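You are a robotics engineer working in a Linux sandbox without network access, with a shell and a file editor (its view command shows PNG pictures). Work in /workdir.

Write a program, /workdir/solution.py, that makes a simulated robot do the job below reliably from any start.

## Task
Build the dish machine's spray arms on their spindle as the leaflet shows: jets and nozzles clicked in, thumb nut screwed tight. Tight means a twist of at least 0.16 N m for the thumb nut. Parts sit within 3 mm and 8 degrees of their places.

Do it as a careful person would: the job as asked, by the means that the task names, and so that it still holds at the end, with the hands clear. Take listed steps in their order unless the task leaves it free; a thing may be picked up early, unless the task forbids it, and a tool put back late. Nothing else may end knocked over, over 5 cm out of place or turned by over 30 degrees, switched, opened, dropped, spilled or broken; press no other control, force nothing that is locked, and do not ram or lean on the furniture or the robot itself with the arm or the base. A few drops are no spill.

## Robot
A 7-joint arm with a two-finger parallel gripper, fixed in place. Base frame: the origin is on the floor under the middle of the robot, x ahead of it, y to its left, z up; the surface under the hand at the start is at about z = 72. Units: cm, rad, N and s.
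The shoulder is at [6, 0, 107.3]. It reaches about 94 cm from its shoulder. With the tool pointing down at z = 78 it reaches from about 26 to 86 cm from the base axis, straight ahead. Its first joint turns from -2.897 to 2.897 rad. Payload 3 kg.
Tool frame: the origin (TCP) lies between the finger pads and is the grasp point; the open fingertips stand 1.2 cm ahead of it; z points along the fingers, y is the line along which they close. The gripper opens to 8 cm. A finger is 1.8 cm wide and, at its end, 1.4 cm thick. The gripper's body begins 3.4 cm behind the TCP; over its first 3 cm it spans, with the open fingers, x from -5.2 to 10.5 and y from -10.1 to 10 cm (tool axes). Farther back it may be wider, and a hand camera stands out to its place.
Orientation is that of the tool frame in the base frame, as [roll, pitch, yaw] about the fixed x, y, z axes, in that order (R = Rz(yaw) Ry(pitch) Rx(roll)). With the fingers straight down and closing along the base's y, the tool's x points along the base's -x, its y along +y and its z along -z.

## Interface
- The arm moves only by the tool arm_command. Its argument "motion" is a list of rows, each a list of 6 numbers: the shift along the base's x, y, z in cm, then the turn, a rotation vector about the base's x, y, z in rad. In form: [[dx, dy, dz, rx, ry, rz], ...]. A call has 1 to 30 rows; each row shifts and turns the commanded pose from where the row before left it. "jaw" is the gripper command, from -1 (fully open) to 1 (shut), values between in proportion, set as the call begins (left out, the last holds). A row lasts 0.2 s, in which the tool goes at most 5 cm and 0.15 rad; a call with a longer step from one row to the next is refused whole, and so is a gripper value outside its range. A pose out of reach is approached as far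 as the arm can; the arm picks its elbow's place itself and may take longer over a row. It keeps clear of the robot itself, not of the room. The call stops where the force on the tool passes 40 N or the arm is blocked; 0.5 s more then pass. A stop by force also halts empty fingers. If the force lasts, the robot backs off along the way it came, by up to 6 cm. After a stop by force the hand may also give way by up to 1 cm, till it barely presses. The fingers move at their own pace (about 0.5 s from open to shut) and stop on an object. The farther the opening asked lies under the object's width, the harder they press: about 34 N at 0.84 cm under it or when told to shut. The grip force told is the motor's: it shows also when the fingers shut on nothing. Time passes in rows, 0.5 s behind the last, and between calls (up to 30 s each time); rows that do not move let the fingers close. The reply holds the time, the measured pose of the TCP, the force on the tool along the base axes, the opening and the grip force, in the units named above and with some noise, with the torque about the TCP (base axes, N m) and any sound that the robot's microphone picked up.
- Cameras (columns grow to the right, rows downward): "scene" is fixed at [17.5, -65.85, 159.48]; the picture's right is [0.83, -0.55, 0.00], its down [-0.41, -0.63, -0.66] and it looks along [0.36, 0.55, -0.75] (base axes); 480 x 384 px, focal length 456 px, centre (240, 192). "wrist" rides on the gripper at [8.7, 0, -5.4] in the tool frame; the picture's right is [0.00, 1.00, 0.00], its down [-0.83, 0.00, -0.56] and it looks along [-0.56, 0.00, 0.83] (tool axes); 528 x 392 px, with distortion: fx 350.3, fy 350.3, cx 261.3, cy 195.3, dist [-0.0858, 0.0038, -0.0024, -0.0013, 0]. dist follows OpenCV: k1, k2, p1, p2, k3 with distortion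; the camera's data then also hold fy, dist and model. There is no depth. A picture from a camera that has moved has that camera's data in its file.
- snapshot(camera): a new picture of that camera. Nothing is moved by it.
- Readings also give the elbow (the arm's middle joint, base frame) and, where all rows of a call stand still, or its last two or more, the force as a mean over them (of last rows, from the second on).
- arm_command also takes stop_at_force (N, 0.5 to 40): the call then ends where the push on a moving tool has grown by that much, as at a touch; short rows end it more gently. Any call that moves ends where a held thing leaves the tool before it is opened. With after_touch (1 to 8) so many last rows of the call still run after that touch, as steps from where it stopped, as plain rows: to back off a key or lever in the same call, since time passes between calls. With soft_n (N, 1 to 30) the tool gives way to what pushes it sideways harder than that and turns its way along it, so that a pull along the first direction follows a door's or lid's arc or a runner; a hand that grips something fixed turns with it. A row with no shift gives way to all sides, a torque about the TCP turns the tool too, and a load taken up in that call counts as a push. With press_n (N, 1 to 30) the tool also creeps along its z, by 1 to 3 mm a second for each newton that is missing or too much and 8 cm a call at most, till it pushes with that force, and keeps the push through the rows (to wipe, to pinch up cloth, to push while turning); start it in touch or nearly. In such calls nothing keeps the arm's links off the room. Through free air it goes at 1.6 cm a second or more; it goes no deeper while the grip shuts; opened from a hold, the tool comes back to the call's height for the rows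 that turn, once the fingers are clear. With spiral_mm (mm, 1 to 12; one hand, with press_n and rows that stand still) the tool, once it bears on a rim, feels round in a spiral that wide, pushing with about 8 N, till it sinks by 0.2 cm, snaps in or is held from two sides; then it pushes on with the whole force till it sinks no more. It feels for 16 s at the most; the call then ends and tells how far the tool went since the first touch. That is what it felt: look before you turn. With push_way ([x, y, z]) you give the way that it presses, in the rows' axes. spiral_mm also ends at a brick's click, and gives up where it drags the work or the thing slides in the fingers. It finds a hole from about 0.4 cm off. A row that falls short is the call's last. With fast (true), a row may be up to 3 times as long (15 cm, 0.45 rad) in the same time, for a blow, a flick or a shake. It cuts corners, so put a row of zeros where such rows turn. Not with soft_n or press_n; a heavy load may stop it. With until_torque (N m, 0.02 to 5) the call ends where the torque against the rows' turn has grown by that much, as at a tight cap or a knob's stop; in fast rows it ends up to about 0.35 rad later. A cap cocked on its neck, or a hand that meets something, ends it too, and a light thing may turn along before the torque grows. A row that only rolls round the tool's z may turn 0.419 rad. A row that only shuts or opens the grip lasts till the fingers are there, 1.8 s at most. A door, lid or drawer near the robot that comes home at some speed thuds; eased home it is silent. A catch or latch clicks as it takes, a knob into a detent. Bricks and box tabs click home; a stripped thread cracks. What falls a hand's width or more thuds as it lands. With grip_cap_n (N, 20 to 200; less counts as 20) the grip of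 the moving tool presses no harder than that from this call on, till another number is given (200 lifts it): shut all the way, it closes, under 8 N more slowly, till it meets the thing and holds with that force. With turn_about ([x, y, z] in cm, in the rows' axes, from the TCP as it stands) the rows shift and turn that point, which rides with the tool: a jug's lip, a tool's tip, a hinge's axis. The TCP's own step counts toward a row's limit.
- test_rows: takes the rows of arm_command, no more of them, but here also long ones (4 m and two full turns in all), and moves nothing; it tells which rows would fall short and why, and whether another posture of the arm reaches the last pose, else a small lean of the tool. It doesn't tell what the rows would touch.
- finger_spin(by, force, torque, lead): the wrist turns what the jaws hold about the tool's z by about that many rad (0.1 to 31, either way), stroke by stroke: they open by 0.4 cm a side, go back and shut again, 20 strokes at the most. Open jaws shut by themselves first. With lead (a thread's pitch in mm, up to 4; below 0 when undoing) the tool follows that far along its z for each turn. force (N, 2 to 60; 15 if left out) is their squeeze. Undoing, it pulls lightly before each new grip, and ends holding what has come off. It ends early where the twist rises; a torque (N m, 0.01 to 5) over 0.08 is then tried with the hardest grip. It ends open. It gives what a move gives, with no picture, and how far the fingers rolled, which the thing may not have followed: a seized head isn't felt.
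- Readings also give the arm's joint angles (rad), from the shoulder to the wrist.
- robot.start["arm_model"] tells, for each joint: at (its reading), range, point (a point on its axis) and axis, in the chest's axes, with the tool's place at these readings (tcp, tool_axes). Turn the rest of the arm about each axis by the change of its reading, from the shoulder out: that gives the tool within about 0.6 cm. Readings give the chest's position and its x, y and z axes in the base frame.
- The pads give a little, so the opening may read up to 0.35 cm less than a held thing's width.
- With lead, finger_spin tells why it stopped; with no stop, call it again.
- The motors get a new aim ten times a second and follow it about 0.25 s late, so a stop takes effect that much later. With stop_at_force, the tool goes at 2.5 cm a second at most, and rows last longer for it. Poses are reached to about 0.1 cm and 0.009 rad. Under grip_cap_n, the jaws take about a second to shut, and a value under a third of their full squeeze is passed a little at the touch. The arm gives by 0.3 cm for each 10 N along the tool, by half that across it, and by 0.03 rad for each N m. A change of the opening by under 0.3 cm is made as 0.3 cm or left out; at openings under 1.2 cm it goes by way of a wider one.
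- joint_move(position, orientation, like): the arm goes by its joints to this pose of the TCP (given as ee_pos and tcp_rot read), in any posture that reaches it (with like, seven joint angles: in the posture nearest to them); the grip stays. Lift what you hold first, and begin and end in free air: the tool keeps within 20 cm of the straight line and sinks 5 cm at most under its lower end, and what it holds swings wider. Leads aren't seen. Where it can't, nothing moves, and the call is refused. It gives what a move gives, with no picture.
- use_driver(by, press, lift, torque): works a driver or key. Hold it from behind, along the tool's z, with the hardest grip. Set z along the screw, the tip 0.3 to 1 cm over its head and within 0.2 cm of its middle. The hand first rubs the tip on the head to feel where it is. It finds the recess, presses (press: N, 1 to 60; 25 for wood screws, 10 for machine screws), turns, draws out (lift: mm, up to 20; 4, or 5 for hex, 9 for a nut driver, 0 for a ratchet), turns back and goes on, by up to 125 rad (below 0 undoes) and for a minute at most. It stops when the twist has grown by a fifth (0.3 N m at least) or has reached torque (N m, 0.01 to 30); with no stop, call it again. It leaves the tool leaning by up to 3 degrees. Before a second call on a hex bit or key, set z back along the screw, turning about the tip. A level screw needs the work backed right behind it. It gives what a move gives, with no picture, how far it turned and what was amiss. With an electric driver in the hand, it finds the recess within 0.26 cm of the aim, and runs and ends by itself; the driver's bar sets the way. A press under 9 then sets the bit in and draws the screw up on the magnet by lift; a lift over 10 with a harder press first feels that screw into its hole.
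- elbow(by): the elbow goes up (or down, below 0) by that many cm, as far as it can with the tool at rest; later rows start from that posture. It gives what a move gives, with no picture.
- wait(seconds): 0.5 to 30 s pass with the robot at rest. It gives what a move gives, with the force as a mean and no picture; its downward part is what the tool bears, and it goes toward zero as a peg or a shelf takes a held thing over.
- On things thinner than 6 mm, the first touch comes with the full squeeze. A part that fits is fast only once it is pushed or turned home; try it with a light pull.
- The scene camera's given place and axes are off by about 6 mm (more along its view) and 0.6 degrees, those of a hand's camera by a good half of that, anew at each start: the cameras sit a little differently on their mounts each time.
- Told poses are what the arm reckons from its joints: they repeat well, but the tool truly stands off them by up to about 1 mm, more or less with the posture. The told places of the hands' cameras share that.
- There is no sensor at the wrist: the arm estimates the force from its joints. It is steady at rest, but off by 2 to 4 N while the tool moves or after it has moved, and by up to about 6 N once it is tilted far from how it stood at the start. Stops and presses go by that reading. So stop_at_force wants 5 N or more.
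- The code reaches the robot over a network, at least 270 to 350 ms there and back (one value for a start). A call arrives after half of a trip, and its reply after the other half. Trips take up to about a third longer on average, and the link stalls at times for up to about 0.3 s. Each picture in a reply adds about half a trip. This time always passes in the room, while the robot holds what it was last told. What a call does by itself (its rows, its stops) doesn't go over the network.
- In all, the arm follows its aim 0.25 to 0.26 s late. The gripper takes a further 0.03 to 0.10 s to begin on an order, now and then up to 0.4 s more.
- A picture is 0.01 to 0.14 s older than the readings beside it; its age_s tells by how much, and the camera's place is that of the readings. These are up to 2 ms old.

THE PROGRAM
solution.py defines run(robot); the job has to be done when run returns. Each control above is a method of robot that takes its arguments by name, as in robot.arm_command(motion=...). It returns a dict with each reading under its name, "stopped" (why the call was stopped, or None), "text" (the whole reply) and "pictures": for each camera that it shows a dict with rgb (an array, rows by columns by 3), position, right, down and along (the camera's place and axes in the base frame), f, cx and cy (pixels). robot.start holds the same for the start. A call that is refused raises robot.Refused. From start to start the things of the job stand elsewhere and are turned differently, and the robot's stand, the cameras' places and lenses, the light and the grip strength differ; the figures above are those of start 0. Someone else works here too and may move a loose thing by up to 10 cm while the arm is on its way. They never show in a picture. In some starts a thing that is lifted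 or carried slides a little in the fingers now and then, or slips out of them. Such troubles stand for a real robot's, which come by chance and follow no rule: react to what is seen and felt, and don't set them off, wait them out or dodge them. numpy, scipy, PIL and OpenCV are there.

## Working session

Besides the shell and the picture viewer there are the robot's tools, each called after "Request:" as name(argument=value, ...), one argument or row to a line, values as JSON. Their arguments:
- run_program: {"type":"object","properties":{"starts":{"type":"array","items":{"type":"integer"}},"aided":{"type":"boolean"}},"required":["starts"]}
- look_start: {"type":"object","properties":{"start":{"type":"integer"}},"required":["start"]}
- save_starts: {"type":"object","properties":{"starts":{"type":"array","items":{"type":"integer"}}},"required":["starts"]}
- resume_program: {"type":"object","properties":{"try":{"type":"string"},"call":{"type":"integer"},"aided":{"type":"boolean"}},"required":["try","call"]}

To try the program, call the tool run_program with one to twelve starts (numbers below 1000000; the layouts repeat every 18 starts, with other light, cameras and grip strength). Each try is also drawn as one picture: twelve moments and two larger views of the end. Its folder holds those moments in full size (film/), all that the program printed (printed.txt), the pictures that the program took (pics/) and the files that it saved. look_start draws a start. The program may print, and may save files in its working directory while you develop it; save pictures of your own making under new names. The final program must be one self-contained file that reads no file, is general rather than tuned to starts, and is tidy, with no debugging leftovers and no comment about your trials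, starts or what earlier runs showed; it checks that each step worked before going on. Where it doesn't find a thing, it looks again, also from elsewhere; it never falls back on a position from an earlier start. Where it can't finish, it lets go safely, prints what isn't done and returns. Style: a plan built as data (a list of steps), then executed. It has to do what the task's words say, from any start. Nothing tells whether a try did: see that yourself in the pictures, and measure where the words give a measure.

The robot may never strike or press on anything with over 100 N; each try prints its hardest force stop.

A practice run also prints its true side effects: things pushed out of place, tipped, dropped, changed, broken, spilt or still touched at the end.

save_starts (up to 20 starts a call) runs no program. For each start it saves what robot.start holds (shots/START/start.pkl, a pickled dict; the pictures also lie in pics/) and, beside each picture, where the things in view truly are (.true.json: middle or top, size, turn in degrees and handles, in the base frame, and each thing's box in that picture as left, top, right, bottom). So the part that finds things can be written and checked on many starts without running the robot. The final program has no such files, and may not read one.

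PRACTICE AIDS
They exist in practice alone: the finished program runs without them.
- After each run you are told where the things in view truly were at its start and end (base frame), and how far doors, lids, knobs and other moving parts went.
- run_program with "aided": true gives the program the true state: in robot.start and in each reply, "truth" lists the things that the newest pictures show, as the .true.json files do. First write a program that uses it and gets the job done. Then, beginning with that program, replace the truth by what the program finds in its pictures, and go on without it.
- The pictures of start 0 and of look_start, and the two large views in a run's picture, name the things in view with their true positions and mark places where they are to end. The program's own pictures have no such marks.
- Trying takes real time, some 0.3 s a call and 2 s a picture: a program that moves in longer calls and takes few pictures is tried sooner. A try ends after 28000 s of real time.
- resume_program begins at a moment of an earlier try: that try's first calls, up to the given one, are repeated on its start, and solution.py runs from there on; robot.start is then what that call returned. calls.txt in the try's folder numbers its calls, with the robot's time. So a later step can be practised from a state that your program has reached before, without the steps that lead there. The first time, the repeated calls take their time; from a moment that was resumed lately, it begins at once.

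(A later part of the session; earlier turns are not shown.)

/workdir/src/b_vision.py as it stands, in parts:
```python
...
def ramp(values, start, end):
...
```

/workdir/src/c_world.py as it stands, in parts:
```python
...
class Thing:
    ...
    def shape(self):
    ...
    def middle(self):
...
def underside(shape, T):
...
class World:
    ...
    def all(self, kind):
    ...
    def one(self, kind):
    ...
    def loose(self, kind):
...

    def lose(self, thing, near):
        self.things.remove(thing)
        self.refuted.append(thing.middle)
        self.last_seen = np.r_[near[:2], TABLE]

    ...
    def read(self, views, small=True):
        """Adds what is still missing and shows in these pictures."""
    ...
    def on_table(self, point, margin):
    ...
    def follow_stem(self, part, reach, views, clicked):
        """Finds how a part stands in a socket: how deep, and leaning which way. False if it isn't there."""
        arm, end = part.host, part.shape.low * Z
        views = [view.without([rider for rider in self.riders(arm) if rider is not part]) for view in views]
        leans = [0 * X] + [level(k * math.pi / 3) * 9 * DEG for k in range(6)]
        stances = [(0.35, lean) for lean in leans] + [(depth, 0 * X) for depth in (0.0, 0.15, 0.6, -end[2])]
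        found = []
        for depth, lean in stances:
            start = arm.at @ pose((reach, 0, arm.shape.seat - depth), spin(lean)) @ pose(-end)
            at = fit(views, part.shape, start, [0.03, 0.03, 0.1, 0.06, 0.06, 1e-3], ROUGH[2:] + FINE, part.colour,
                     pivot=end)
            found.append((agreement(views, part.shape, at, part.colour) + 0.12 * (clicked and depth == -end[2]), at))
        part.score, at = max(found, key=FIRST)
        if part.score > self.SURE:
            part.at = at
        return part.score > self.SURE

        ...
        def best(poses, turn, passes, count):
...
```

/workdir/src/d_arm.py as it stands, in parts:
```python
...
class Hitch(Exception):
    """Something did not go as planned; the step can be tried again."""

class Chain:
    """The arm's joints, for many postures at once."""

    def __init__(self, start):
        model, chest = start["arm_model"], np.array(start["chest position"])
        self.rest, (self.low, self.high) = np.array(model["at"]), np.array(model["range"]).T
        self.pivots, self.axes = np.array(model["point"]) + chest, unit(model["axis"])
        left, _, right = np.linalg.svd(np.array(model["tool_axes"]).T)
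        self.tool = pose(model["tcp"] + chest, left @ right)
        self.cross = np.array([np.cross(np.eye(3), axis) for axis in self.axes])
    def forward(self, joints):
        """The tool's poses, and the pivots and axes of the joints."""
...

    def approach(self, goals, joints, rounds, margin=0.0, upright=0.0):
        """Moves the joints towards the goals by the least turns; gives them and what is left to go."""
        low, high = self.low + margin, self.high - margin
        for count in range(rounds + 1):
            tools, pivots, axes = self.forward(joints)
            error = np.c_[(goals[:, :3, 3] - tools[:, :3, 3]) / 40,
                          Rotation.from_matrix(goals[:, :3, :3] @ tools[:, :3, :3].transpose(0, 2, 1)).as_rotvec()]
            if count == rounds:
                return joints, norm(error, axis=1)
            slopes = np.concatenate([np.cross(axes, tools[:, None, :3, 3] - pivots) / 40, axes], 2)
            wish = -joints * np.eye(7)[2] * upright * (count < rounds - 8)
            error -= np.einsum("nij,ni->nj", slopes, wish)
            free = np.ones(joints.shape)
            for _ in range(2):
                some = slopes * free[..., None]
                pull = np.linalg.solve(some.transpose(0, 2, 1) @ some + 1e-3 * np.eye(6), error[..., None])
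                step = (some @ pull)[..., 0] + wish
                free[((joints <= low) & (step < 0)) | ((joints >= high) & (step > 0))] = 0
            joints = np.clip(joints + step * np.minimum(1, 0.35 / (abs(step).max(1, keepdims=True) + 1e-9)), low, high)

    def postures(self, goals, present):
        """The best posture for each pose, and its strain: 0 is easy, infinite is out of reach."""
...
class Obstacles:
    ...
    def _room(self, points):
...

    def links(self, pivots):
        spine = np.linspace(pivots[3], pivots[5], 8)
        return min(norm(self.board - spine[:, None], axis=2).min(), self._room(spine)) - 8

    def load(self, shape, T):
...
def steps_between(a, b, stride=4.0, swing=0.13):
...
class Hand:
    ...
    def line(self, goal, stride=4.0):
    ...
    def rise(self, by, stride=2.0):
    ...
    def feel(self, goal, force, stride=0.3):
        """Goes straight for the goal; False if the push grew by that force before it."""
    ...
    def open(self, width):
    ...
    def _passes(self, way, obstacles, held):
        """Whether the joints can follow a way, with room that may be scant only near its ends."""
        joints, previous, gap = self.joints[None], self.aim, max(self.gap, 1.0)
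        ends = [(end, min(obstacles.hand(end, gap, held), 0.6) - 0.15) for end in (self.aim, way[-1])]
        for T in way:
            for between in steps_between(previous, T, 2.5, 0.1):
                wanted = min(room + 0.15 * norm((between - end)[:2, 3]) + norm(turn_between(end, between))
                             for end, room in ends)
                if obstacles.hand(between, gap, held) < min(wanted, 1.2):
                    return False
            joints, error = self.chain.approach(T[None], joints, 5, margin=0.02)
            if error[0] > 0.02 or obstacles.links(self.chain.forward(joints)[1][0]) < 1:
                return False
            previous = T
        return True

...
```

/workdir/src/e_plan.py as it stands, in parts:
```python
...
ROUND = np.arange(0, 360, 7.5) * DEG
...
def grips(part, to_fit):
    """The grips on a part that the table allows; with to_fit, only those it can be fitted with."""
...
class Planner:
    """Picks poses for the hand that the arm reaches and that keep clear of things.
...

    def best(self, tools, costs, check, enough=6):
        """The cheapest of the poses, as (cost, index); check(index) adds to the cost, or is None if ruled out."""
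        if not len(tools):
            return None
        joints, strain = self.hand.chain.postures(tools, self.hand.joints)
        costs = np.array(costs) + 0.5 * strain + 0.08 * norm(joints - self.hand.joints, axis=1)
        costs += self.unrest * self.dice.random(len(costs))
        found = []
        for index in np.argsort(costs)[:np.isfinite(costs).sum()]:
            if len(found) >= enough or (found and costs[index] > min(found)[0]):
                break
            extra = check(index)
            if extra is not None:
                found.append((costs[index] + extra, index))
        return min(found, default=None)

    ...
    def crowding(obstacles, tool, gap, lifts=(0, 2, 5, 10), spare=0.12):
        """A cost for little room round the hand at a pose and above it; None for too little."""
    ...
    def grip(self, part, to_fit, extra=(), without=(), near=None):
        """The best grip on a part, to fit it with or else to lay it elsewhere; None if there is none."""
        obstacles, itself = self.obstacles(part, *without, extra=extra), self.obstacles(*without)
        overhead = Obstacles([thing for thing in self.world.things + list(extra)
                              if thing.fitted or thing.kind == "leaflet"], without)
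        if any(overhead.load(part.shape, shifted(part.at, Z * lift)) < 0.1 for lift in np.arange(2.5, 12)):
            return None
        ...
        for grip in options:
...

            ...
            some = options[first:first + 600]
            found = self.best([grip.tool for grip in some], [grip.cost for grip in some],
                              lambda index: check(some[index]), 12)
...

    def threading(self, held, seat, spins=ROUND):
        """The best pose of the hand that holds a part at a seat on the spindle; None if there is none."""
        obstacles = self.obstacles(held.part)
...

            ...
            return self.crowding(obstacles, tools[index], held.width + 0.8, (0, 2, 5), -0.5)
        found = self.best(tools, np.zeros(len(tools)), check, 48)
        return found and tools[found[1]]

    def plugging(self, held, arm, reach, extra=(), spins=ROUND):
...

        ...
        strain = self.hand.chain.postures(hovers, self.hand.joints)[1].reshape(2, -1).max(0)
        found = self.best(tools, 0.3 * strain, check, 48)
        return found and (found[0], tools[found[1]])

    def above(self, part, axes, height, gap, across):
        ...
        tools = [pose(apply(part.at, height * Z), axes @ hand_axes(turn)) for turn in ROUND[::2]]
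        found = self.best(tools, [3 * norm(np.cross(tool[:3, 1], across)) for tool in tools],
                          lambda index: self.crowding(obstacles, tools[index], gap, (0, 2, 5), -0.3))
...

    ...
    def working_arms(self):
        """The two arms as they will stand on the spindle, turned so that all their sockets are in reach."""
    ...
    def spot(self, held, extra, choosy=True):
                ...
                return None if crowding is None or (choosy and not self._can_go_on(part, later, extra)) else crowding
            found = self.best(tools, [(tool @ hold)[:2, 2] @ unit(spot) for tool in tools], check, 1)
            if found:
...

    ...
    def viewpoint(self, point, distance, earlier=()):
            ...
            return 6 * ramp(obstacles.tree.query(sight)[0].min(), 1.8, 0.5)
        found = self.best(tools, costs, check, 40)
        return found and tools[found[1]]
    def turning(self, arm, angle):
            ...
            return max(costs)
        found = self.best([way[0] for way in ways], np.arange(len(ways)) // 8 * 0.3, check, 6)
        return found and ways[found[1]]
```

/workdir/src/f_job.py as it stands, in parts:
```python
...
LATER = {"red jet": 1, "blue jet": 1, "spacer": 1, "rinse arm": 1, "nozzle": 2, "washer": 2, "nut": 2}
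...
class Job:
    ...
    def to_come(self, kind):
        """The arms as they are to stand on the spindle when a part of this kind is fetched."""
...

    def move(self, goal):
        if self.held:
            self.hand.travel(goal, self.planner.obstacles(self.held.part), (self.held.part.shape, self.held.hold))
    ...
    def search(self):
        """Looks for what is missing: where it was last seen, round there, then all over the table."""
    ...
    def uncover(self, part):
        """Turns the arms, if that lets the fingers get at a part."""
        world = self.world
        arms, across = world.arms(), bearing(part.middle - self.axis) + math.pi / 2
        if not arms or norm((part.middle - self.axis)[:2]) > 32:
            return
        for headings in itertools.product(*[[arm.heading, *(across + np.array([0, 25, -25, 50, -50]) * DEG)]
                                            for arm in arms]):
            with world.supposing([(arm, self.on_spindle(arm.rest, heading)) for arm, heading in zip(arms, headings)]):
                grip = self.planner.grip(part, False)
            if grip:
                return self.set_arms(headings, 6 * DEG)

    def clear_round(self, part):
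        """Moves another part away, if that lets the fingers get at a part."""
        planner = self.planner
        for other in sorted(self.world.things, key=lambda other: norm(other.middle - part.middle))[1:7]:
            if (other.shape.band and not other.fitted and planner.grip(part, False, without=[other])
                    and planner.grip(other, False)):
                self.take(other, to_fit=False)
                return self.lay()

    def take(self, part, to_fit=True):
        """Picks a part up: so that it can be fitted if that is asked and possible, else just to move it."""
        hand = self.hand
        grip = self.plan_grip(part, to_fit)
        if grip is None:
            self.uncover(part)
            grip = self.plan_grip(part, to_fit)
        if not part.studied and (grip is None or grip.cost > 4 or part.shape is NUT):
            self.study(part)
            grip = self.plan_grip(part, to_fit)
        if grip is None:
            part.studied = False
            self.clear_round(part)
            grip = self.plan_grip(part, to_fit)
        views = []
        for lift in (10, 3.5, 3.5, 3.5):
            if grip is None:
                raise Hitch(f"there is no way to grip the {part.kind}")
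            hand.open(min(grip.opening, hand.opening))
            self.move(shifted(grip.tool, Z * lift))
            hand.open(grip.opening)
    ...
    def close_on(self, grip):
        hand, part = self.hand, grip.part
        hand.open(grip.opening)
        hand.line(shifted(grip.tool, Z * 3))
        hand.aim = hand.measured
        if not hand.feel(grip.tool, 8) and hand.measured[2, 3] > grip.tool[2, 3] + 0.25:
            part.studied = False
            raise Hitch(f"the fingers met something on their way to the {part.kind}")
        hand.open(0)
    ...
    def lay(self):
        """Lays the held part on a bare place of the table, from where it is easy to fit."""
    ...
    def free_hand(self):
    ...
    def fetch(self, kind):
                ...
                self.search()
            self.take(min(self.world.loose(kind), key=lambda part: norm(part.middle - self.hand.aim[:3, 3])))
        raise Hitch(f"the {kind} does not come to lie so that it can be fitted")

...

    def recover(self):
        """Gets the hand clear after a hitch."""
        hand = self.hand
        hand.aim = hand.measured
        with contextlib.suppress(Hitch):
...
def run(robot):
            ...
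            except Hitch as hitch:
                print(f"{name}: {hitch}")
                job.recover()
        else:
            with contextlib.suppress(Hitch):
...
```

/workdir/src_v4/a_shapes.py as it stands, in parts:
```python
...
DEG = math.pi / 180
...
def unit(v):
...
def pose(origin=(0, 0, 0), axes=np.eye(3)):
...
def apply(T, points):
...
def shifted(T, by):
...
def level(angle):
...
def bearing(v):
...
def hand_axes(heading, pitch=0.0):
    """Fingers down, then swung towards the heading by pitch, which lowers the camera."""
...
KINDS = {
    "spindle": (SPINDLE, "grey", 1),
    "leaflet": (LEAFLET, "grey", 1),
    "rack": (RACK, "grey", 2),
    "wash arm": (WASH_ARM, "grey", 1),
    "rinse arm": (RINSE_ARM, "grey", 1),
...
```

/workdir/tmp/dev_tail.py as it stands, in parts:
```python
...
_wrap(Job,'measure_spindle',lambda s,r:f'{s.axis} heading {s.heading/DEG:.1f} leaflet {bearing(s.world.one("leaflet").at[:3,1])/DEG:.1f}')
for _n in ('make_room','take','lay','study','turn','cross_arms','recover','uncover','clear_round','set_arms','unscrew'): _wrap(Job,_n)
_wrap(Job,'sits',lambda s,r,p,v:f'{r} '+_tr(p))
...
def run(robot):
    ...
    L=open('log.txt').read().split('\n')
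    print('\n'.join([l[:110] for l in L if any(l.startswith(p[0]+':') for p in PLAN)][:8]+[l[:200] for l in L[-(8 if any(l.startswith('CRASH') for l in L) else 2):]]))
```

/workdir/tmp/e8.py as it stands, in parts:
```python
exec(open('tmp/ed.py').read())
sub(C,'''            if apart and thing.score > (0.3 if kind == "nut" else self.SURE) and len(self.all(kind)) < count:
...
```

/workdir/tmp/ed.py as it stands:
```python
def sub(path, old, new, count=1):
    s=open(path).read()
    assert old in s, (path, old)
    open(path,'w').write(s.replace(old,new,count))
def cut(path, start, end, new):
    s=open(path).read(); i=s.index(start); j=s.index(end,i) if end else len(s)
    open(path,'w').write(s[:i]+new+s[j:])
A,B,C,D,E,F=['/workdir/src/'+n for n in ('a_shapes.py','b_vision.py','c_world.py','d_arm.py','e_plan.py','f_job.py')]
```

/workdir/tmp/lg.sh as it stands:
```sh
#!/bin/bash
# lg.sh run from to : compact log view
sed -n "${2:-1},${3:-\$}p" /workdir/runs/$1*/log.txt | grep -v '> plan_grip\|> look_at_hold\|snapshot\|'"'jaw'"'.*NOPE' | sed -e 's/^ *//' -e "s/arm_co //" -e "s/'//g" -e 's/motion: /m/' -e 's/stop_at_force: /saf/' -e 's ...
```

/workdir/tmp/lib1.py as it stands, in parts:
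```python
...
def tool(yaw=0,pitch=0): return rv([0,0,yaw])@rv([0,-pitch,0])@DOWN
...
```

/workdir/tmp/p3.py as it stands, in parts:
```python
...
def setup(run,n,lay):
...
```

```bash
cd /workdir && rm -rf src_v5 && cp -r src src_v5
export OMP_NUM_THREADS=1 OPENBLAS_NUM_THREADS=1 && python - <<'EOF'
exec(open('tmp/ed.py').read())
sub(E,'''    def best(self, tools, costs, check, enough=6):
''','''    def best(self, obstacles, tools, costs, check, enough=6):
''')
sub(E,'''        found = []
        for index in np.argsort(costs)[:np.isfinite(costs).sum()]:
            if len(found) >= enough or (found and costs[index] > min(found)[0]):
                break
            extra = check(index)
            if extra is not None:
                found.append((costs[index] + extra, index))
''','''        found, pivots = [], self.hand.chain.forward(joints)[1]
        for index in np.argsort(costs)[:np.isfinite(costs).sum()]:
            if len(found) >= enough or (found and costs[index] > min(found)[0]):
                break
            forearm = obstacles.links(pivots[index])
            extra = check(index) if forearm > 2 else None
            if extra is not None:
                found.append((costs[index] + extra + 1.5 * ramp(forearm, 6, 2), index))
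''')
sub(E,"found = self.best([grip.tool for grip in some], [grip.cost for grip in some],","found = self.best(obstacles, [grip.tool for grip in some], [grip.cost for grip in some],")
sub(E,"found = self.best(tools, np.zeros(len(tools)), check, 48)","found = self.best(obstacles, tools, np.zeros(len(tools)), check, 48)")
sub(E,"found = self.best(tools, 0.3 * strain, check, 48)","found = self.best(obstacles, tools, 0.3 * strain, check, 48)")
sub(E,"found = self.best(tools, [3 * norm(np.cross(tool[:3, 1], across)) for tool in tools],","found = self.best(obstacles, tools, [3 * norm(np.cross(tool[:3, 1], across)) for tool in tools],")
sub(E,"found = self.best(tools, [(tool @ hold)[:2, 2] @ unit(spot) for tool in tools], check, 1)","found = self.best(obstacles, tools, [(tool @ hold)[:2, 2] @ unit(spot) for tool in tools], check, 1)")
sub(E,"found = self.best(tools, costs, check, 40)","found = self.best(obstacles, tools, costs, check, 40)")
sub(E,"found = self.best([way[0] for way in ways], np.arange(len(ways)) // 8 * 0.3, check, 6)","found = self.best(obstacles, [way[0] for way in ways], np.arange(len(ways)) // 8 * 0.3, check, 6)")
sub(E,'''    def threading(self, held, seat, spins=ROUND):
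''','''    def shoving(self, part):
        """The two poses between which the shut fingers push a small part out into the open; None if there are none."""
        obstacles, others = self.obstacles(), self.obstacles(part)
        firm = self.obstacles(*[thing for thing in self.world.things if thing.small and not thing.fitted])
        skin, foot = apply(part.at, part.shape.skin[::3]), pose((*part.middle[:2], underside(part.shape, part.at)))
        ways, costs = [], []
        for heading, turn, length in itertools.product(ROUND, np.arange(4) * math.pi / 2, (4, 9)):
            way = level(heading)
            behind = ((part.middle - skin) @ way).max() + 2.0
            start = foot @ pose(1.45 * Z - behind * way, hand_axes(heading + turn))
            ways.append((start, shifted(start, way * length)))
            costs.append(3 * ramp(others.tree.query(part.middle + way * length)[0], 6, 1) + 0.1 * length)

        def check(index):
            start, end = ways[index]
            tools = [start] + steps_between(start, end, 1.0)
            rooms = [firm.tree.query(skin + (tool - start)[:3, 3])[0].min() for tool in tools]
            if min(rooms) < min(rooms[0], 1.0) - 0.15 or not self.world.on_table(end[:3, 3], 8):
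                return None
            if any(firm.hand(tool, 0) < 0.1 for tool in tools):
                return None
            return self.crowding(obstacles, start, 0)
        found = self.best(obstacles, [start for start, _ in ways], costs, check, 12)
        return found and ways[found[1]]

    def threading(self, held, seat, spins=ROUND):
''')
sub(F,'''                self.take(other, to_fit=False)
                return self.lay()
''','''                self.take(other, to_fit=False)
                return self.lay()
        for other in near:
            way = other.small and norm(other.middle - part.middle) < 5 and planner.shoving(other)
            if way:
                self.shove(*way)
                raise Hitch(f"the {part.kind} lay too close to other things, and they had to be pushed apart")

    def shove(self, start, end):
        """Draws the shut fingers over the table, and finds the parts again that lay in their way."""
        hand, world = self.hand, self.world
        self.move(shifted(start, 4 * Z))
        hand.open(0)
        if hand.feel(start, 8):
            hand.feel(end, 8)
            hand.line(shifted(hand.aim, 0.5 * unit((start - end)[:3, 3])))
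        hand.rise(6)
        track = np.linspace(start[:3, 3], end[:3, 3], 10)
        for thing in world.movable():
            if thing.small and norm(track - thing.middle, axis=1).min() < 5:
                world.lose(thing, end[:3, 3])
        self.search()
''')
sub(F,'''        """Moves another part away, if that lets the fingers get at a part."""
        planner = self.planner
        for other in sorted(self.world.things, key=lambda other: norm(other.middle - part.middle))[1:7]:
            if (other.shape.band and not other.fitted and planner.grip(part, False, without=[other])
                    and planner.grip(other, False)):
''','''        """Makes room for the fingers round a part: takes another part away, or else pushes them apart."""
        planner = self.planner
        near = sorted(self.world.movable(), key=lambda other: norm(other.middle - part.middle))[:6]
        for other in near[1:]:
            if planner.grip(part, False, without=[other]) and planner.grip(other, False):
''')
sub(C,'''    def lose(self, thing, near):
''','''    def movable(self):
        return [thing for thing in self.things if thing.shape.band and not thing.fitted]

    def lose(self, thing, near):
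''')
sub(E,"firm = self.obstacles(*[thing for thing in self.world.things if thing.small and not thing.fitted])","firm = self.obstacles(*[thing for thing in self.world.movable() if thing.small])")
sub(F,'''        world = self.world
        self.ghosts = self.ghosts or self.planner.working_arms()
        for kind in LATER:
            for _ in range(3 * KINDS[kind][2]):
                self.free_hand()
                self.search()
                covered = [part for part in world.loose(kind) if norm((part.middle - self.axis)[:2]) < 32
                           and self.planner.grip(part, True, self.to_come(kind)) is None]
                if not covered:
                    break
                self.take(min(covered, key=lambda part: norm(part.middle - self.hand.aim[:3, 3])), to_fit=False)
        self.free_hand()
''','''        self.ghosts, stubborn = self.ghosts or self.planner.working_arms(), []
        for kind in LATER:
            for _ in range(2 + 2 * KINDS[kind][2]):
                self.free_hand()
                self.search()
                covered = [part for part in self.world.loose(kind)
                           if norm((part.middle - self.axis)[:2]) < 32 and stubborn.count(part) < 2
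                           and self.planner.grip(part, True, self.to_come(kind)) is None]
                if not covered:
                    break
                part = self.nearest(covered)
                try:
                    self.take(part, to_fit=False)
                except Hitch as hitch:
                    self.recover(hitch)
                    stubborn.append(part)
        self.free_hand()
''')
sub(F,'''            self.take(min(self.world.loose(kind), key=lambda part: norm(part.middle - self.hand.aim[:3, 3])))
''','''            self.take(self.nearest(self.world.loose(kind)))
''')
sub(F,'''    def move(self, goal):
''','''    def nearest(self, parts):
        return min(parts, key=lambda part: norm(part.middle - self.hand.aim[:3, 3]))

    def move(self, goal):
''')
sub(F,'''    def recover(self):
        """Gets the hand clear after a hitch."""
        hand = self.hand
''','''    def recover(self, hitch):
        """Tells of a hitch and gets the hand clear."""
        print(f"Hitch: {hitch}")
        hand = self.hand
''')
sub(F,'''                print(f"{name}: {hitch}")
                job.recover()
''','''                job.recover(hitch)
''')
EOF
sed -i "s/for _n in ('make_room','take',/for _n in ('shove','make_room','take',/; s/if any(l.startswith(p\[0\]+':') for p in PLAN)/if l.startswith('Hitch:')/" tmp/dev_tail.py; cat tmp/dg.py; cat > tmp/q1.py <<'EOF'
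exec(open('/workdir/tmp/p3.py').read().split("if __name__")[0])
st,h,pl=setup('037_start210',594,12); w=pl.world; w.refuted=[]
nut=w.one('nut'); noz=w.loose('nozzle')[0]
rack=min(w.all('rack'),key=lambda r:norm(r.middle-nut.middle))
for p in (noz,nut):
  for u in (0,1,2):
    pl.unrest=u
    t=time.time(); way=pl.shoving(p); print(p.kind,time.time()-t, way and [apply(inv(rack.at),T[:3,3]) for T in way], way and (inv(rack.at)@way[0])[:3,1])
st,h,pl=setup('037_start214',142,16); w=pl.world
noz=max(w.loose('nozzle'),key=lambda t:t.middle[0])
for f in (True,False):
    g=pl.grip(noz,f); print(g and (g.tool[:3,3],bearing(np.cross(g.tool[:3,1],Z))/DEG,math.atan2(-g.tool[2,0],-g.tool[2,2])/DEG,g.cost))
    if g:
        j,s=h.chain.postures([g.tool],h.joints); print(pl.obstacles().links(h.chain.forward(j)[1][0]),s)
print([round(a.heading/DEG) for a in pl.working_arms()],[round(a.heading/DEG) for a in st['ghosts']])
EOF
python tmp/q1.py
```

```text
import sys,re,glob
for r in sys.argv[1:]:
  for L in sorted(glob.glob(f'/workdir/runs/{r}*/log.txt')):
    ls=open(L).read().split('\n'); s=''; n=0; ev=[]
    for l in ls:
        t=l.strip(); m=re.match(r'#(\d+)',t)
        if m:
            n=int(m.group(1))
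            if 'heard' in t and 'snap' not in t: ev.append(f"#{n} "+re.search(r'heard[^\']*',t).group(0))
            if 'joint_' in t: ev.append(f'#{n} unwind')
            if 'stopped' in t and 'saf' not in t.replace('stop_at_force','saf'): ev.append(f'#{n} '+t[t.index('stopped'):][:70])
            if 'out of reach' in t: ev.append(f'#{n} out of reach')
            if 'finger' in t[:14]: s+='N' if 'torque asked' in t else 'n'
            if "'heard: snap" in t: s+='!'
        if t.startswith('> set_in'): s+=' '+t.split()[2][0]
        if t.startswith('> press_home'): s+='P'
        if t.startswith('> straighten'): s+='S'
        if t.startswith('> screw'): s+=' '
        if t.startswith(('> uncover','> clear_round','> unscrew')): ev.append(f'#{n} '+t[2:].split('@')[0])
    print(L.split('/')[-2],s,'| lays',sum(l.strip().startswith('> lay') for l in ls),'turns',sum(l.strip().startswith('> turn') for l in ls),'|','; '.join(ev))
nozzle 0.7514467239379883 [array([-9.414,  6.981,  1.52 ]), array([-0.608,  8.836,  1.524])] [0.979 0.206 0.   ]
nozzle 0.741478443145752 [array([-9.414,  6.981,  1.52 ]), array([-0.608,  8.836,  1.524])] [0.979 0.206 0.   ]
nozzle 0.7562553882598877 [array([-9.481,  7.336,  1.52 ]), array([-0.508,  8.026,  1.524])] [0.997 0.077 0.   ]
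nut 0.7475411891937256 [array([-0.444,  7.266,  1.518]), array([-9.431,  7.753,  1.514])] [ 0.999 -0.054  0.   ]
nut 0.751758337020874 [array([-0.444,  7.266,  1.518]), array([-9.431,  7.753,  1.514])] [-0.999  0.054 -0.   ]
nut 0.8253912925720215 [array([-0.444,  7.266,  1.518]), array([-9.431,  7.753,  1.514])] [ 0.999 -0.054  0.   ]
None
None
[32, 122] [17, 107]
```

```bash
cd /workdir && export OMP_NUM_THREADS=1 OPENBLAS_NUM_THREADS=1 && cat > tmp/q2.py <<'EOF'
exec(open('/workdir/tmp/p3.py').read().split("if __name__")[0])
st,h,pl=setup('037_start214',142,16); w=pl.world
for t in w.things: print(t.kind,t.middle.round(1),end='; ')
noz=max(w.loose('nozzle'),key=lambda t:t.middle[0])
ob=pl.obstacles(noz)
for f in (True,False):
    gs=grips(noz,f); j,s=h.chain.postures([g.tool for g in gs],h.joints); pv=h.chain.forward(j)[1]
    rows=[(ob.links(p),ss,g.cost,bearing(np.cross(g.tool[:3,1],Z))/DEG,math.atan2(-g.tool[2,0],-g.tool[2,2])/DEG,pl.crowding(ob,g.tool,g.width+.7) or -1,*jj) for g,ss,p,jj in zip(gs,s,pv,j) if ss<np.inf]
    rows.sort(key=lambda r:-r[0]); print(f,len(gs),len(rows)); print(np.array(rows[:12]).round(2))
print(pv[0], h.chain.pivots, h.chain.tool[:3,3])
EOF
python tmp/q2.py; python - <<'EOF'
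import json
for s in range(18):
    t=json.load(open(f'/workdir/shots/{s}/pics/000_scene.true.json')) if False else None
EOF
ls shots/16 shots/16/pics
```

```text
spindle [ 71.5 -16.1  78.4]; leaflet [102.2 -17.7  85. ]; rack [67.6  9.9 72.9]; rack [ 65.6 -45.3  72.9]; wash arm [82.3 12.8 73.1]; rinse arm [ 42.8 -48.1  73. ]; bearing [69.7 -9.8 72.7]; red jet [53.2 24.1 73. ]; red jet [52.4  6.1 73. ]; blue jet [73.6 25.1 72.9]; blue jet [ 46.4 -31.3  73. ]; washer [ 68.5 -49.2  74.6]; nozzle [ 50.1 -42.2  72.7]; nozzle [ 55.7 -35.   72.7]; nozzle [ 85.6 -21.2  72.7]; nozzle [ 43.9 -20.9  72.7]; spacer [66.  -5.  72.9]; nut [ 75.4 -30.8  72.6]; True 4 0
[]
False 1124 276
[[   1.04    2.28    6.44   99.1   -45.     -1.     -0.08    1.45   -0.13    0.67   -0.79    0.97   -1.37]
 [   0.94    1.38    5.8   174.1   -45.     -1.     -0.53    1.32    0.26    1.16   -0.87   -0.09   -2.71]
 [   0.91    2.18    5.55   39.1    20.     -1.     -0.35    1.42    0.11    0.67    0.24    0.88   -1.17]
 [   0.9     1.4     4.91  174.1   -45.     -1.     -0.53    1.33    0.26    1.16   -0.86   -0.09   -2.71]
 [   0.89    2.38    5.65   99.1   -45.     -1.     -0.08    1.47   -0.13    0.65   -0.79    0.97   -1.37]
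 [   0.84    3.1     5.55 -140.9   -20.     -1.     -0.29    1.42   -0.06    0.66    0.44    0.9     1.92]
 [   0.8     2.45    4.83   99.1   -45.     -1.     -0.08    1.47   -0.13    0.64   -0.79    0.97   -1.37]
 [   0.76    2.3     6.37   99.1   -40.     -1.     -0.1     1.45   -0.12    0.66   -0.7     0.96   -1.44]
 [   0.76    2.59    6.37  -80.9    40.     -1.     -0.1     1.45   -0.12    0.66   -0.7     0.96    1.7 ]
 [   0.75    2.2     4.66   39.1    20.     -1.     -0.35    1.42    0.11    0.67    0.24    0.88   -1.17]
 [   0.67    3.12    4.66 -140.9   -20.     -1.     -0.29    1.43   -0.06    0.66    0.44    0.9     1.92]
 [   0.67    0.83    6.02 -140.9   -45.      0.49   -0.37    1.31    0.04    0.94    1.03    0.74    1.35]]
[[  6.      0.01  107.3  ]
 [  6.      0.01  107.3  ]
 [ 36.789   5.156 112.239]
 [ 38.617   0.521 105.658]
 [ 75.184  -6.541  93.178]
 [ 75.184  -6.541  93.178]
 [ 79.965 -14.071  82.582]] [[  6.     0.01 107.3 ]
 [  6.     0.01 107.3 ]
 [ -7.28  -3.   135.82]
 [ -0.75  -7.34 138.4 ]
 [ 34.44 -23.67 132.25]
 [ 34.44 -23.67 132.25]
 [ 42.65 -26.82 121.55]] [ 42.65 -26.81 111.55]
shots/16:
pics
start.pkl

shots/16/pics:
000_scene.json
000_scene.png
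000_scene.true.json
000_wrist.json
000_wrist.png
000_wrist.true.json
```

```bash
cd /workdir && export OMP_NUM_THREADS=1 OPENBLAS_NUM_THREADS=1 && python - <<'EOF'
import json
t=json.load(open('/workdir/shots/16/pics/000_scene.true.json'))
t=t if isinstance(t,list) else t.get('things',t)
print([(x['name'],x['centre']) for x in t if 'nozzle' in x['name']])
EOF
grep -n "^151\|^ *151" runs/037_start214/calls.txt | cut -c1-400; ls runs/037_start214/film; python - <<'EOF'
from PIL import Image
import glob
f=sorted(glob.glob('/workdir/runs/037_start214/film/*'))
print([ (x.split('/')[-1],Image.open(x).size) for x in f])
EOF
```

```text
[('rinse nozzle', [55.8, -34.9, 72.7]), ('rinse nozzle', [85.5, -21.3, 72.7]), ('rinse nozzle', [81.6, -25.0, 72.7]), ('rinse nozzle', [73.6, -20.0, 73.3])]
151:151 415.3 s arm_command
00_0s.png
01_21s.png
02_81s.png
03_105s.png
04_127s.png
05_153s.png
06_194s.png
07_233s.png
08_278s.png
09_337s.png
10_401s.png
11_447s.png
[('00_0s.png', (640, 400)), ('01_21s.png', (640, 400)), ('02_81s.png', (640, 400)), ('03_105s.png', (640, 400)), ('04_127s.png', (640, 400)), ('05_153s.png', (640, 400)), ('06_194s.png', (640, 400)), ('07_233s.png', (640, 400)), ('08_278s.png', (640, 400)), ('09_337s.png', (640, 400)), ('10_401s.png', (640, 400)), ('11_447s.png', (640, 400))]
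```

```bash
cd /workdir && export OMP_NUM_THREADS=1 OPENBLAS_NUM_THREADS=1 && python - <<'EOF'
from PIL import Image
ims=[Image.open(f'/workdir/runs/037_start214/film/{n}.png').convert('RGB') for n in ('09_337s','10_401s','11_447s','03_105s')]
s=Image.new('RGB',(1280,800))
for i,im in enumerate(ims): s.paste(im,(640*(i%2),400*(i//2)))
s.save('tmp/a.png')
EOF
```

```text
(no output)
```

View /workdir/tmp/a.png

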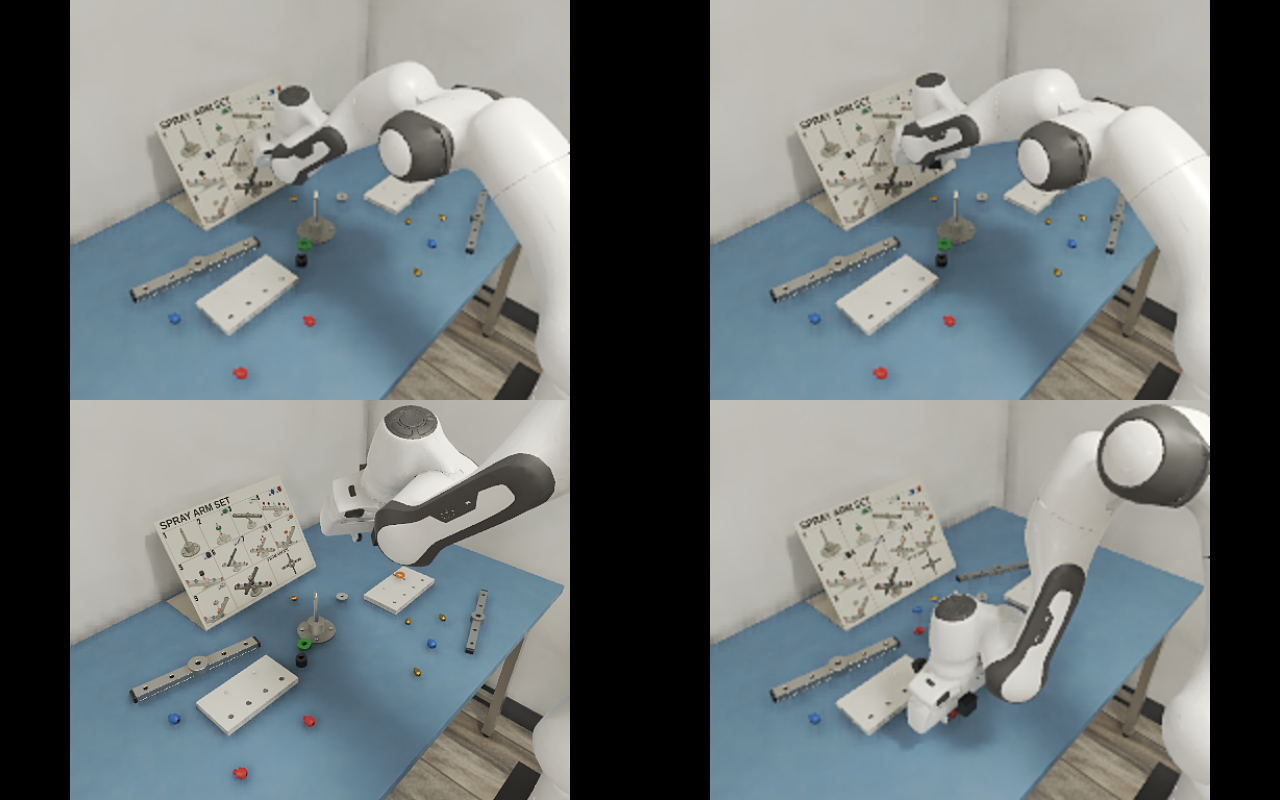

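```bash
cd /workdir && export OMP_NUM_THREADS=1 OPENBLAS_NUM_THREADS=1 && python - <<'EOF'
exec(open('tmp/ed.py').read())
sub(D,'''    def links(self, pivots):
        spine = np.linspace(pivots[3], pivots[5], 8)
        return min(norm(self.board - spine[:, None], axis=2).min(), self._room(spine)) - 8
''','''    def forearm(self, spine):
        return min(norm(self.board - spine[:, None], axis=2).min(), self._room(spine)) - 5.6
''')
sub(D,'''    def approach(self, goals, joints, rounds''','''    def forearms(self, joints):
        """For each posture, points along the forearm and along the beam that stands out at its side."""
        _, pivots, axes = self.forward(joints)
        back = axes[:, 4] * np.sign(((pivots[:, 3] - pivots[:, 5]) * axes[:, 4]).sum(1, keepdims=True))
        return pivots[:, None, 5] + FOREARM @ np.stack([back, axes[:, 5]], 1)

    def approach(self, goals, joints, rounds''')
sub(D,'''class Chain:
''','''# The forearm as balls, given by how far they lie back from the wrist and to its side.
FOREARM = np.array([(back, side * min(8, 12 - 0.5 * back)) for back in range(0, 24, 3) for side in (0, 0.5, 1)]
                   + [(back, 0) for back in range(24, 40, 3)])


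class Chain:
''')
sub(D,"obstacles.links(self.chain.forward(joints)[1][0]) < 1:","obstacles.forearm(self.chain.forearms(joints)[0]) < 0.5:")
sub(E,"found, pivots = [], self.hand.chain.forward(joints)[1]","found, forearms = [], self.hand.chain.forearms(joints)")
sub(E,'''            forearm = obstacles.links(pivots[index])
            extra = check(index) if forearm > 2 else None
            if extra is not None:
                found.append((costs[index] + extra + 1.5 * ramp(forearm, 6, 2), index))
''','''            room = obstacles.forearm(forearms[index])
            extra = check(index) if room > 1.2 else None
            if extra is not None:
                found.append((costs[index] + extra + 4 * ramp(room, 5, 1) ** 2, index))
''')
EOF
cat > tmp/q2.py <<'EOF'
exec(open('/workdir/tmp/p3.py').read().split("if __name__")[0])
st,h,pl=setup('037_start214',142,16); w=pl.world
noz=max(w.loose('nozzle'),key=lambda t:t.middle[0])
ob=pl.obstacles(noz)
for p,hd,pi in (((85.61,-21.22,77.01),144,-15),((85.55,-21.26,76.59),145,-30),((85.55,-21.26,75.65),145,-30)):
  for sg in (1,-1):
    T=pose(p,hand_axes(hd*DEG,sg*pi*DEG)); j,s=h.chain.postures([T],h.joints); fa=h.chain.forearms(j)[0]
    print(p,math.atan2(-T[2,0],-T[2,2])/DEG,s,ob.forearm(fa),j.round(2),fa[0],fa[2])
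for f in (False,):
    gs=grips(noz,f); j,s=h.chain.postures([g.tool for g in gs],h.joints); pv=h.chain.forearms(j)
    rows=[(ob.forearm(p),ss,g.cost,bearing(np.cross(g.tool[:3,1],Z))/DEG,math.atan2(-g.tool[2,0],-g.tool[2,2])/DEG,pl.crowding(ob,g.tool,g.width+.7) or -1,*jj) for g,ss,p,jj in zip(gs,s,pv,j) if ss<np.inf]
    rows=[r for r in rows if r[5]>=0]
    rows.sort(key=lambda r:-r[0]); print(f,len(gs),len(rows)); print(np.array(rows[:14]).round(2))
g=pl.grip(noz,False); print(g and (g.tool[:3,3],bearing(np.cross(g.tool[:3,1],Z))/DEG,math.atan2(-g.tool[2,0],-g.tool[2,2])/DEG,g.cost))
print([round(a.heading/DEG) for a in pl.working_arms()],[round(a.heading/DEG) for a in st['ghosts']])
EOF
python tmp/q2.py
```

```text
(85.61, -21.22, 77.01) -15.000000000000002 [0.677] 4.714655845657029 [[-0.23  1.24 -0.03  0.94 -0.1   0.73 -2.68]] [ 72.823 -16.749  94.96 ] [74.269 -8.934 94.043]
(85.61, -21.22, 77.01) 15.000000000000014 [inf] 9.913435757081324 [[-0.29  1.26  0.03  0.77  0.06  1.32 -2.82]] [ 73.986 -19.445  99.749] [ 76.399 -11.843 100.379]
(85.55, -21.26, 76.59) -29.99999999999998 [0.34] 0.653489214686088 [[-0.32  1.16  0.07  1.18 -0.64  0.36 -2.29]] [ 69.172 -17.896  91.628] [ 67.901 -10.597  88.61 ]
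(85.55, -21.26, 76.59) 29.999999999999996 [inf] 10.667549089070581 [[-0.3   1.27 -0.01  0.73  0.17  1.6  -2.85]] [ 73.727 -21.184 100.125] [ 76.604 -13.799 101.212]
(85.55, -21.26, 75.65) -29.99999999999998 [0.349] -0.14092560875222038 [[-0.32  1.19  0.07  1.16 -0.65  0.36 -2.28]] [ 69.181 -17.944  90.708] [ 67.866 -10.66   87.674]
(85.55, -21.26, 75.65) 29.999999999999996 [inf] 9.862119034188472 [[-0.3   1.28 -0.    0.74  0.15  1.58 -2.85]] [ 73.637 -21.071  99.322] [ 76.493 -13.677 100.406]
False 1124 71
[[   3.07    0.83    6.02 -140.9   -45.      0.49   -0.37    1.31    0.04    0.94    1.03    0.74    1.35]
 [   2.99    1.56    5.81   39.1    25.      0.14   -0.39    1.37    0.16    0.8     0.31    0.79   -1.26]
 [   2.92    0.88    5.28 -140.9   -45.      0.67   -0.37    1.32    0.04    0.94    1.03    0.74    1.35]
 [   2.88    1.53    4.92   39.1    25.      0.49   -0.39    1.37    0.16    0.8     0.31    0.78   -1.26]
 [   2.7     0.92    5.21 -140.9   -40.      0.05   -0.36    1.31    0.04    0.92    0.9     0.73    1.46]
 [   2.18    1.85    6.17  114.1   -20.      0.84   -0.18    1.38   -0.09    0.74   -0.27    0.84   -2.02]
 [   2.18    1.85    6.17  -65.9    20.      0.84   -0.18    1.38   -0.09    0.74   -0.27    0.84    1.12]
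 [   1.98    1.87    5.23  114.1   -20.      0.91   -0.18    1.39   -0.09    0.73   -0.27    0.83   -2.02]
 [   1.97    1.86    5.23  -65.9    20.      0.91   -0.18    1.39   -0.09    0.74   -0.27    0.83    1.12]
 [   1.77    1.88    4.29  114.1   -20.      0.92   -0.18    1.39   -0.09    0.73   -0.27    0.83   -2.01]
 [   1.77    1.88    4.29  -65.9    20.      0.92   -0.18    1.39   -0.09    0.73   -0.27    0.83    1.13]
 [   1.75    1.81    4.24  129.1   -15.      0.03   -0.21    1.38   -0.07    0.75   -0.13    0.81   -2.39]
 [   1.74    1.8     4.24  -50.9    15.      0.03   -0.2     1.38   -0.08    0.75   -0.12    0.81    0.75]
 [   1.54    1.29    6.23  114.1   -25.      0.66   -0.15    1.34   -0.12    0.85   -0.36    0.74   -1.92]]
(array([ 85.679, -21.319,  73.499]), 144.09809755366962, -14.999999999999998, np.float64(1.945058607184293))
[32, 122] [17, 107]
```

```bash
cd /workdir && export OMP_NUM_THREADS=1 OPENBLAS_NUM_THREADS=1 && python - <<'EOF'
exec(open('tmp/ed.py').read())
sub(F,'''        hand, part = self.hand, grip.part
        hand.open(grip.opening)
        hand.line(shifted(grip.tool, Z * 3))
''','''        hand, part = self.hand, grip.part
        joints = hand.chain.approach(grip.tool[None], hand.joints[None], 10)[0]
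        if self.planner.obstacles().forearm(hand.chain.forearms(joints)[0]) < 0.5:
            raise Hitch(f"the forearm has no room on the way to the {part.kind}")
        hand.open(grip.opening)
        hand.line(shifted(grip.tool, Z * 3))
''')
EOF
sed -i "s/if t.startswith(('> uncover',/if t.startswith(('> shove','> uncover',/" tmp/dg.py; python tmp/build.py save resume 037_start210 557; python tmp/undef.py | grep -v "unused local"
```

```text
try 037_start210 call 557
2489 lines
unused globals {'run', 'SAVE', 'RESUME', 'RESUME_N'}
unused methods []
long lines [965, 1015, 1526, 2346]
```

Request:
resume_program(
  try="037_start210",
  call=557,
  aided=true,
)

```text
start 210: the program ran to its end; ended at 1741 s after 147 calls; force stops 0; side effects: none; picture: runs/038_start210/film.png
truly, at the start (base frame, cm): arm bearing middle [57.3, 42.1, 74.4], turned -72.0 degrees; wash arm middle [75.8, 35.2, 73.2], turned 92.0 degrees; arm spacer middle [59.8, 15.3, 73.1], turned 14.0 degrees; rinse arm middle [75.4, -7.6, 73.0], turned -84.0 degrees; thrust washer middle [62.1, -17.0, 74.8], turned -87.0 degrees; red jet middle [44.6, 26.8, 73.0], turned -112.0 degrees; blue jet middle [54.7, 53.2, 73.0], turned 132.0 degrees; blue jet middle [69.8, 52.1, 73.0], turned 76.0 degrees; red jet middle [39.9, 33.1, 73.0], turned 25.0 degrees; rinse nozzle middle [54.7, 0.3, 72.7], turned -126.0 degrees; rinse nozzle middle [82.3, 10.9, 72.7], turned -131.0 degrees; rinse nozzle middle [54.6, -27.0, 72.7], turned 13.0 degrees; rinse nozzle middle [71.2, 10.0, 72.7], turned -111.0 degrees; thumb nut middle [51.8, -17.5, 72.8], turned -29.0 degrees; jet rack middle [61.1, 35.9, 73.2], turned -86.0 degrees
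truly, at the end (base frame, cm): wash arm middle [66.6, 14.0, 77.7], turned 91.0 degrees; arm spacer middle [66.6, 14.0, 80.0], turned -34.0 degrees; rinse arm middle [66.5, 14.0, 82.1], turned 3.0 degrees; thrust washer middle [66.5, 14.1, 83.3], turned -102.0 degrees; red jet middle [66.3, 26.5, 78.6], turned 38.0 degrees; blue jet middle [66.7, 7.5, 78.6], turned -178.0 degrees; blue jet middle [66.4, 20.5, 78.6], turned 145.0 degrees; red jet middle [66.8, 1.5, 78.6], turned -178.0 degrees; rinse nozzle middle [61.0, 13.8, 82.9], turned 86.0 degrees; rinse nozzle middle [77.5, 14.6, 82.9], turned 51.0 degrees; rinse nozzle middle [72.0, 14.3, 82.9], turned 165.0 degrees; rinse nozzle middle [55.5, 13.5, 82.9], turned 120.0 degrees; thumb nut middle [66.5, 14.0, 84.4], turned 4.0 degrees; nozzle rack middle [59.1, -13.1, 73.3], turned -87.0 degrees; spray arm leaflet middle [96.7, 16.4, 85.3], turned -90.0 degrees; jet rack middle [61.1, 35.9, 73.2], turned -86.0 degrees
Hitch: the nozzle lay too close to other things, and they had to be pushed apart
The spray arms are built.
```

```bash
cd /workdir && n=$(grep -n "> shove" runs/038_start210/log.txt | head -1 | cut -d: -f1); W=190 bash tmp/lg.sh 038_start210 $n $((n+32)); python tmp/dg.py 038; python tmp/build.py save
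```

```text
> shove
#564 {m18} p=[52.64, -22.7, 77.5] F=[-0.7, 0.1, -1.2] gap=7.98 
#565 {m1, jaw: np.float64(1.0)} p=[52.64, -22.7, 77.51] F=[-0.5, -0.2, -1.3] gap=0.0 
#566 {m15, safnp.int64(8)} p=[52.61, -22.77, 73.43] F=[0.2, -1.6, -1.9] gap=0.0 
#567 {m30, safnp.int64(8)} p=[50.2, -14.06, 73.42] F=[0.0, -0.5, -0.5] gap=0.0 
#568 {m1, safnp.int64(8)} p=[50.2, -14.06, 73.41] F=[0.0, -0.6, -0.6] gap=0.0 
#569 {m3} p=[50.31, -14.54, 73.43] F=[0.0, 1.1, -0.6] gap=0.0 
#570 {m5} p=[50.32, -14.53, 79.38] F=[-2.3, -1.1, -2.6] gap=0.0 
#571 {m11} p=[43.87, -15.62, 95.91] F=[0.9, 2.1, 0.1] gap=0.0 
#572 {m1, jaw: np.float64(-1.0)} p=[43.88, -15.62, 95.9] F=[0.8, 2.1, 0.1] gap=8.0 
#574 {m15} p=[51.78, -20.35, 95.93] F=[-1.5, 2.4, -0.2] gap=8.0 
> _read
= follow_arms wash arm s=0.75 yaw=145.1 | err=[-0.02 0.02 0.03] ttilt=0 tyaw=145.0; rinse arm s=0.00 yaw=-126.3 | err=[-0.04 0.02 0.01] ttilt=0 tyaw=54.0 (0.2s)
= _read [] (13.4s)
!! HITCH clear_round the nozzle lay too close to other things, and they had to be pushed apart
!! HITCH take the nozzle lay too close to other things, and they had to be pushed apart
!! HITCH set_in the nozzle lay too close to other things, and they had to be pushed apart
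!! HITCH plug the nozzle lay too close to other things, and they had to be pushed apart
> recover the nozzle lay too close to other things, and they had to be pushed apart
Hitch: the nozzle lay too close to other things, and they had to be pushed apart
#576 {m4} p=[51.8, -20.38, 99.97] F=[0.0, 0.8, 0.2] gap=8.0 
===== step 14 fourth nozzle in the rinse arm after call 576 cpu=53
> plug nozzle -5.5
> set_in nozzle rinse arm@[66.46 14.02 82.11] tilt=0 s=0.00 yaw=-126.3 | err=[-0.04 0.02 0.01] ttilt=0 tyaw=54.0 -5.5
> take nozzle@[ 49.69 -12.02 72.72] tilt=91 s=0.80 | err=[-0.01 0.08 0.02] ttilt=90 tyaw=-75.0
= plan_grip [ 49.81 -12.48 73.79] head=106 pitch=-5 o=[-0.56 0.37 1.01] pitch=175.0 y=-1.00 c=3.4 w=2.322216143856373 op=3.8 (1.7s)
#577 {m1, jaw: np.float64(0.04)} p=[51.82, -20.35, 99.96] F=[0.3, 0.6, 0.0] gap=3.81 
#578 {m11} p=[49.84, -12.41, 83.76] F=[0.0, 0.0, -0.3] gap=3.81 
= follow_arms wash arm s=0.00 yaw=145.1 | err=[-0.02 0.02 0.03] ttilt=0 tyaw=145.0; rinse arm s=0.00 yaw=-126.3 | err=[-0.04 0.02 0.01] ttilt=0 tyaw=54.0 (0.0s)
= recognise True nozzle@[ 49.69 -12.13 72.74] tilt=90 s=0.79 | err=[-0.01 -0.03 0.04] ttilt=90 tyaw=-75.0 (0.4s)
038_start210  n n! nnN | lays 1 turns 1 | #0 uncover nozzle; #563 clear_round nozzle; #563 shove
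2489 lines
```

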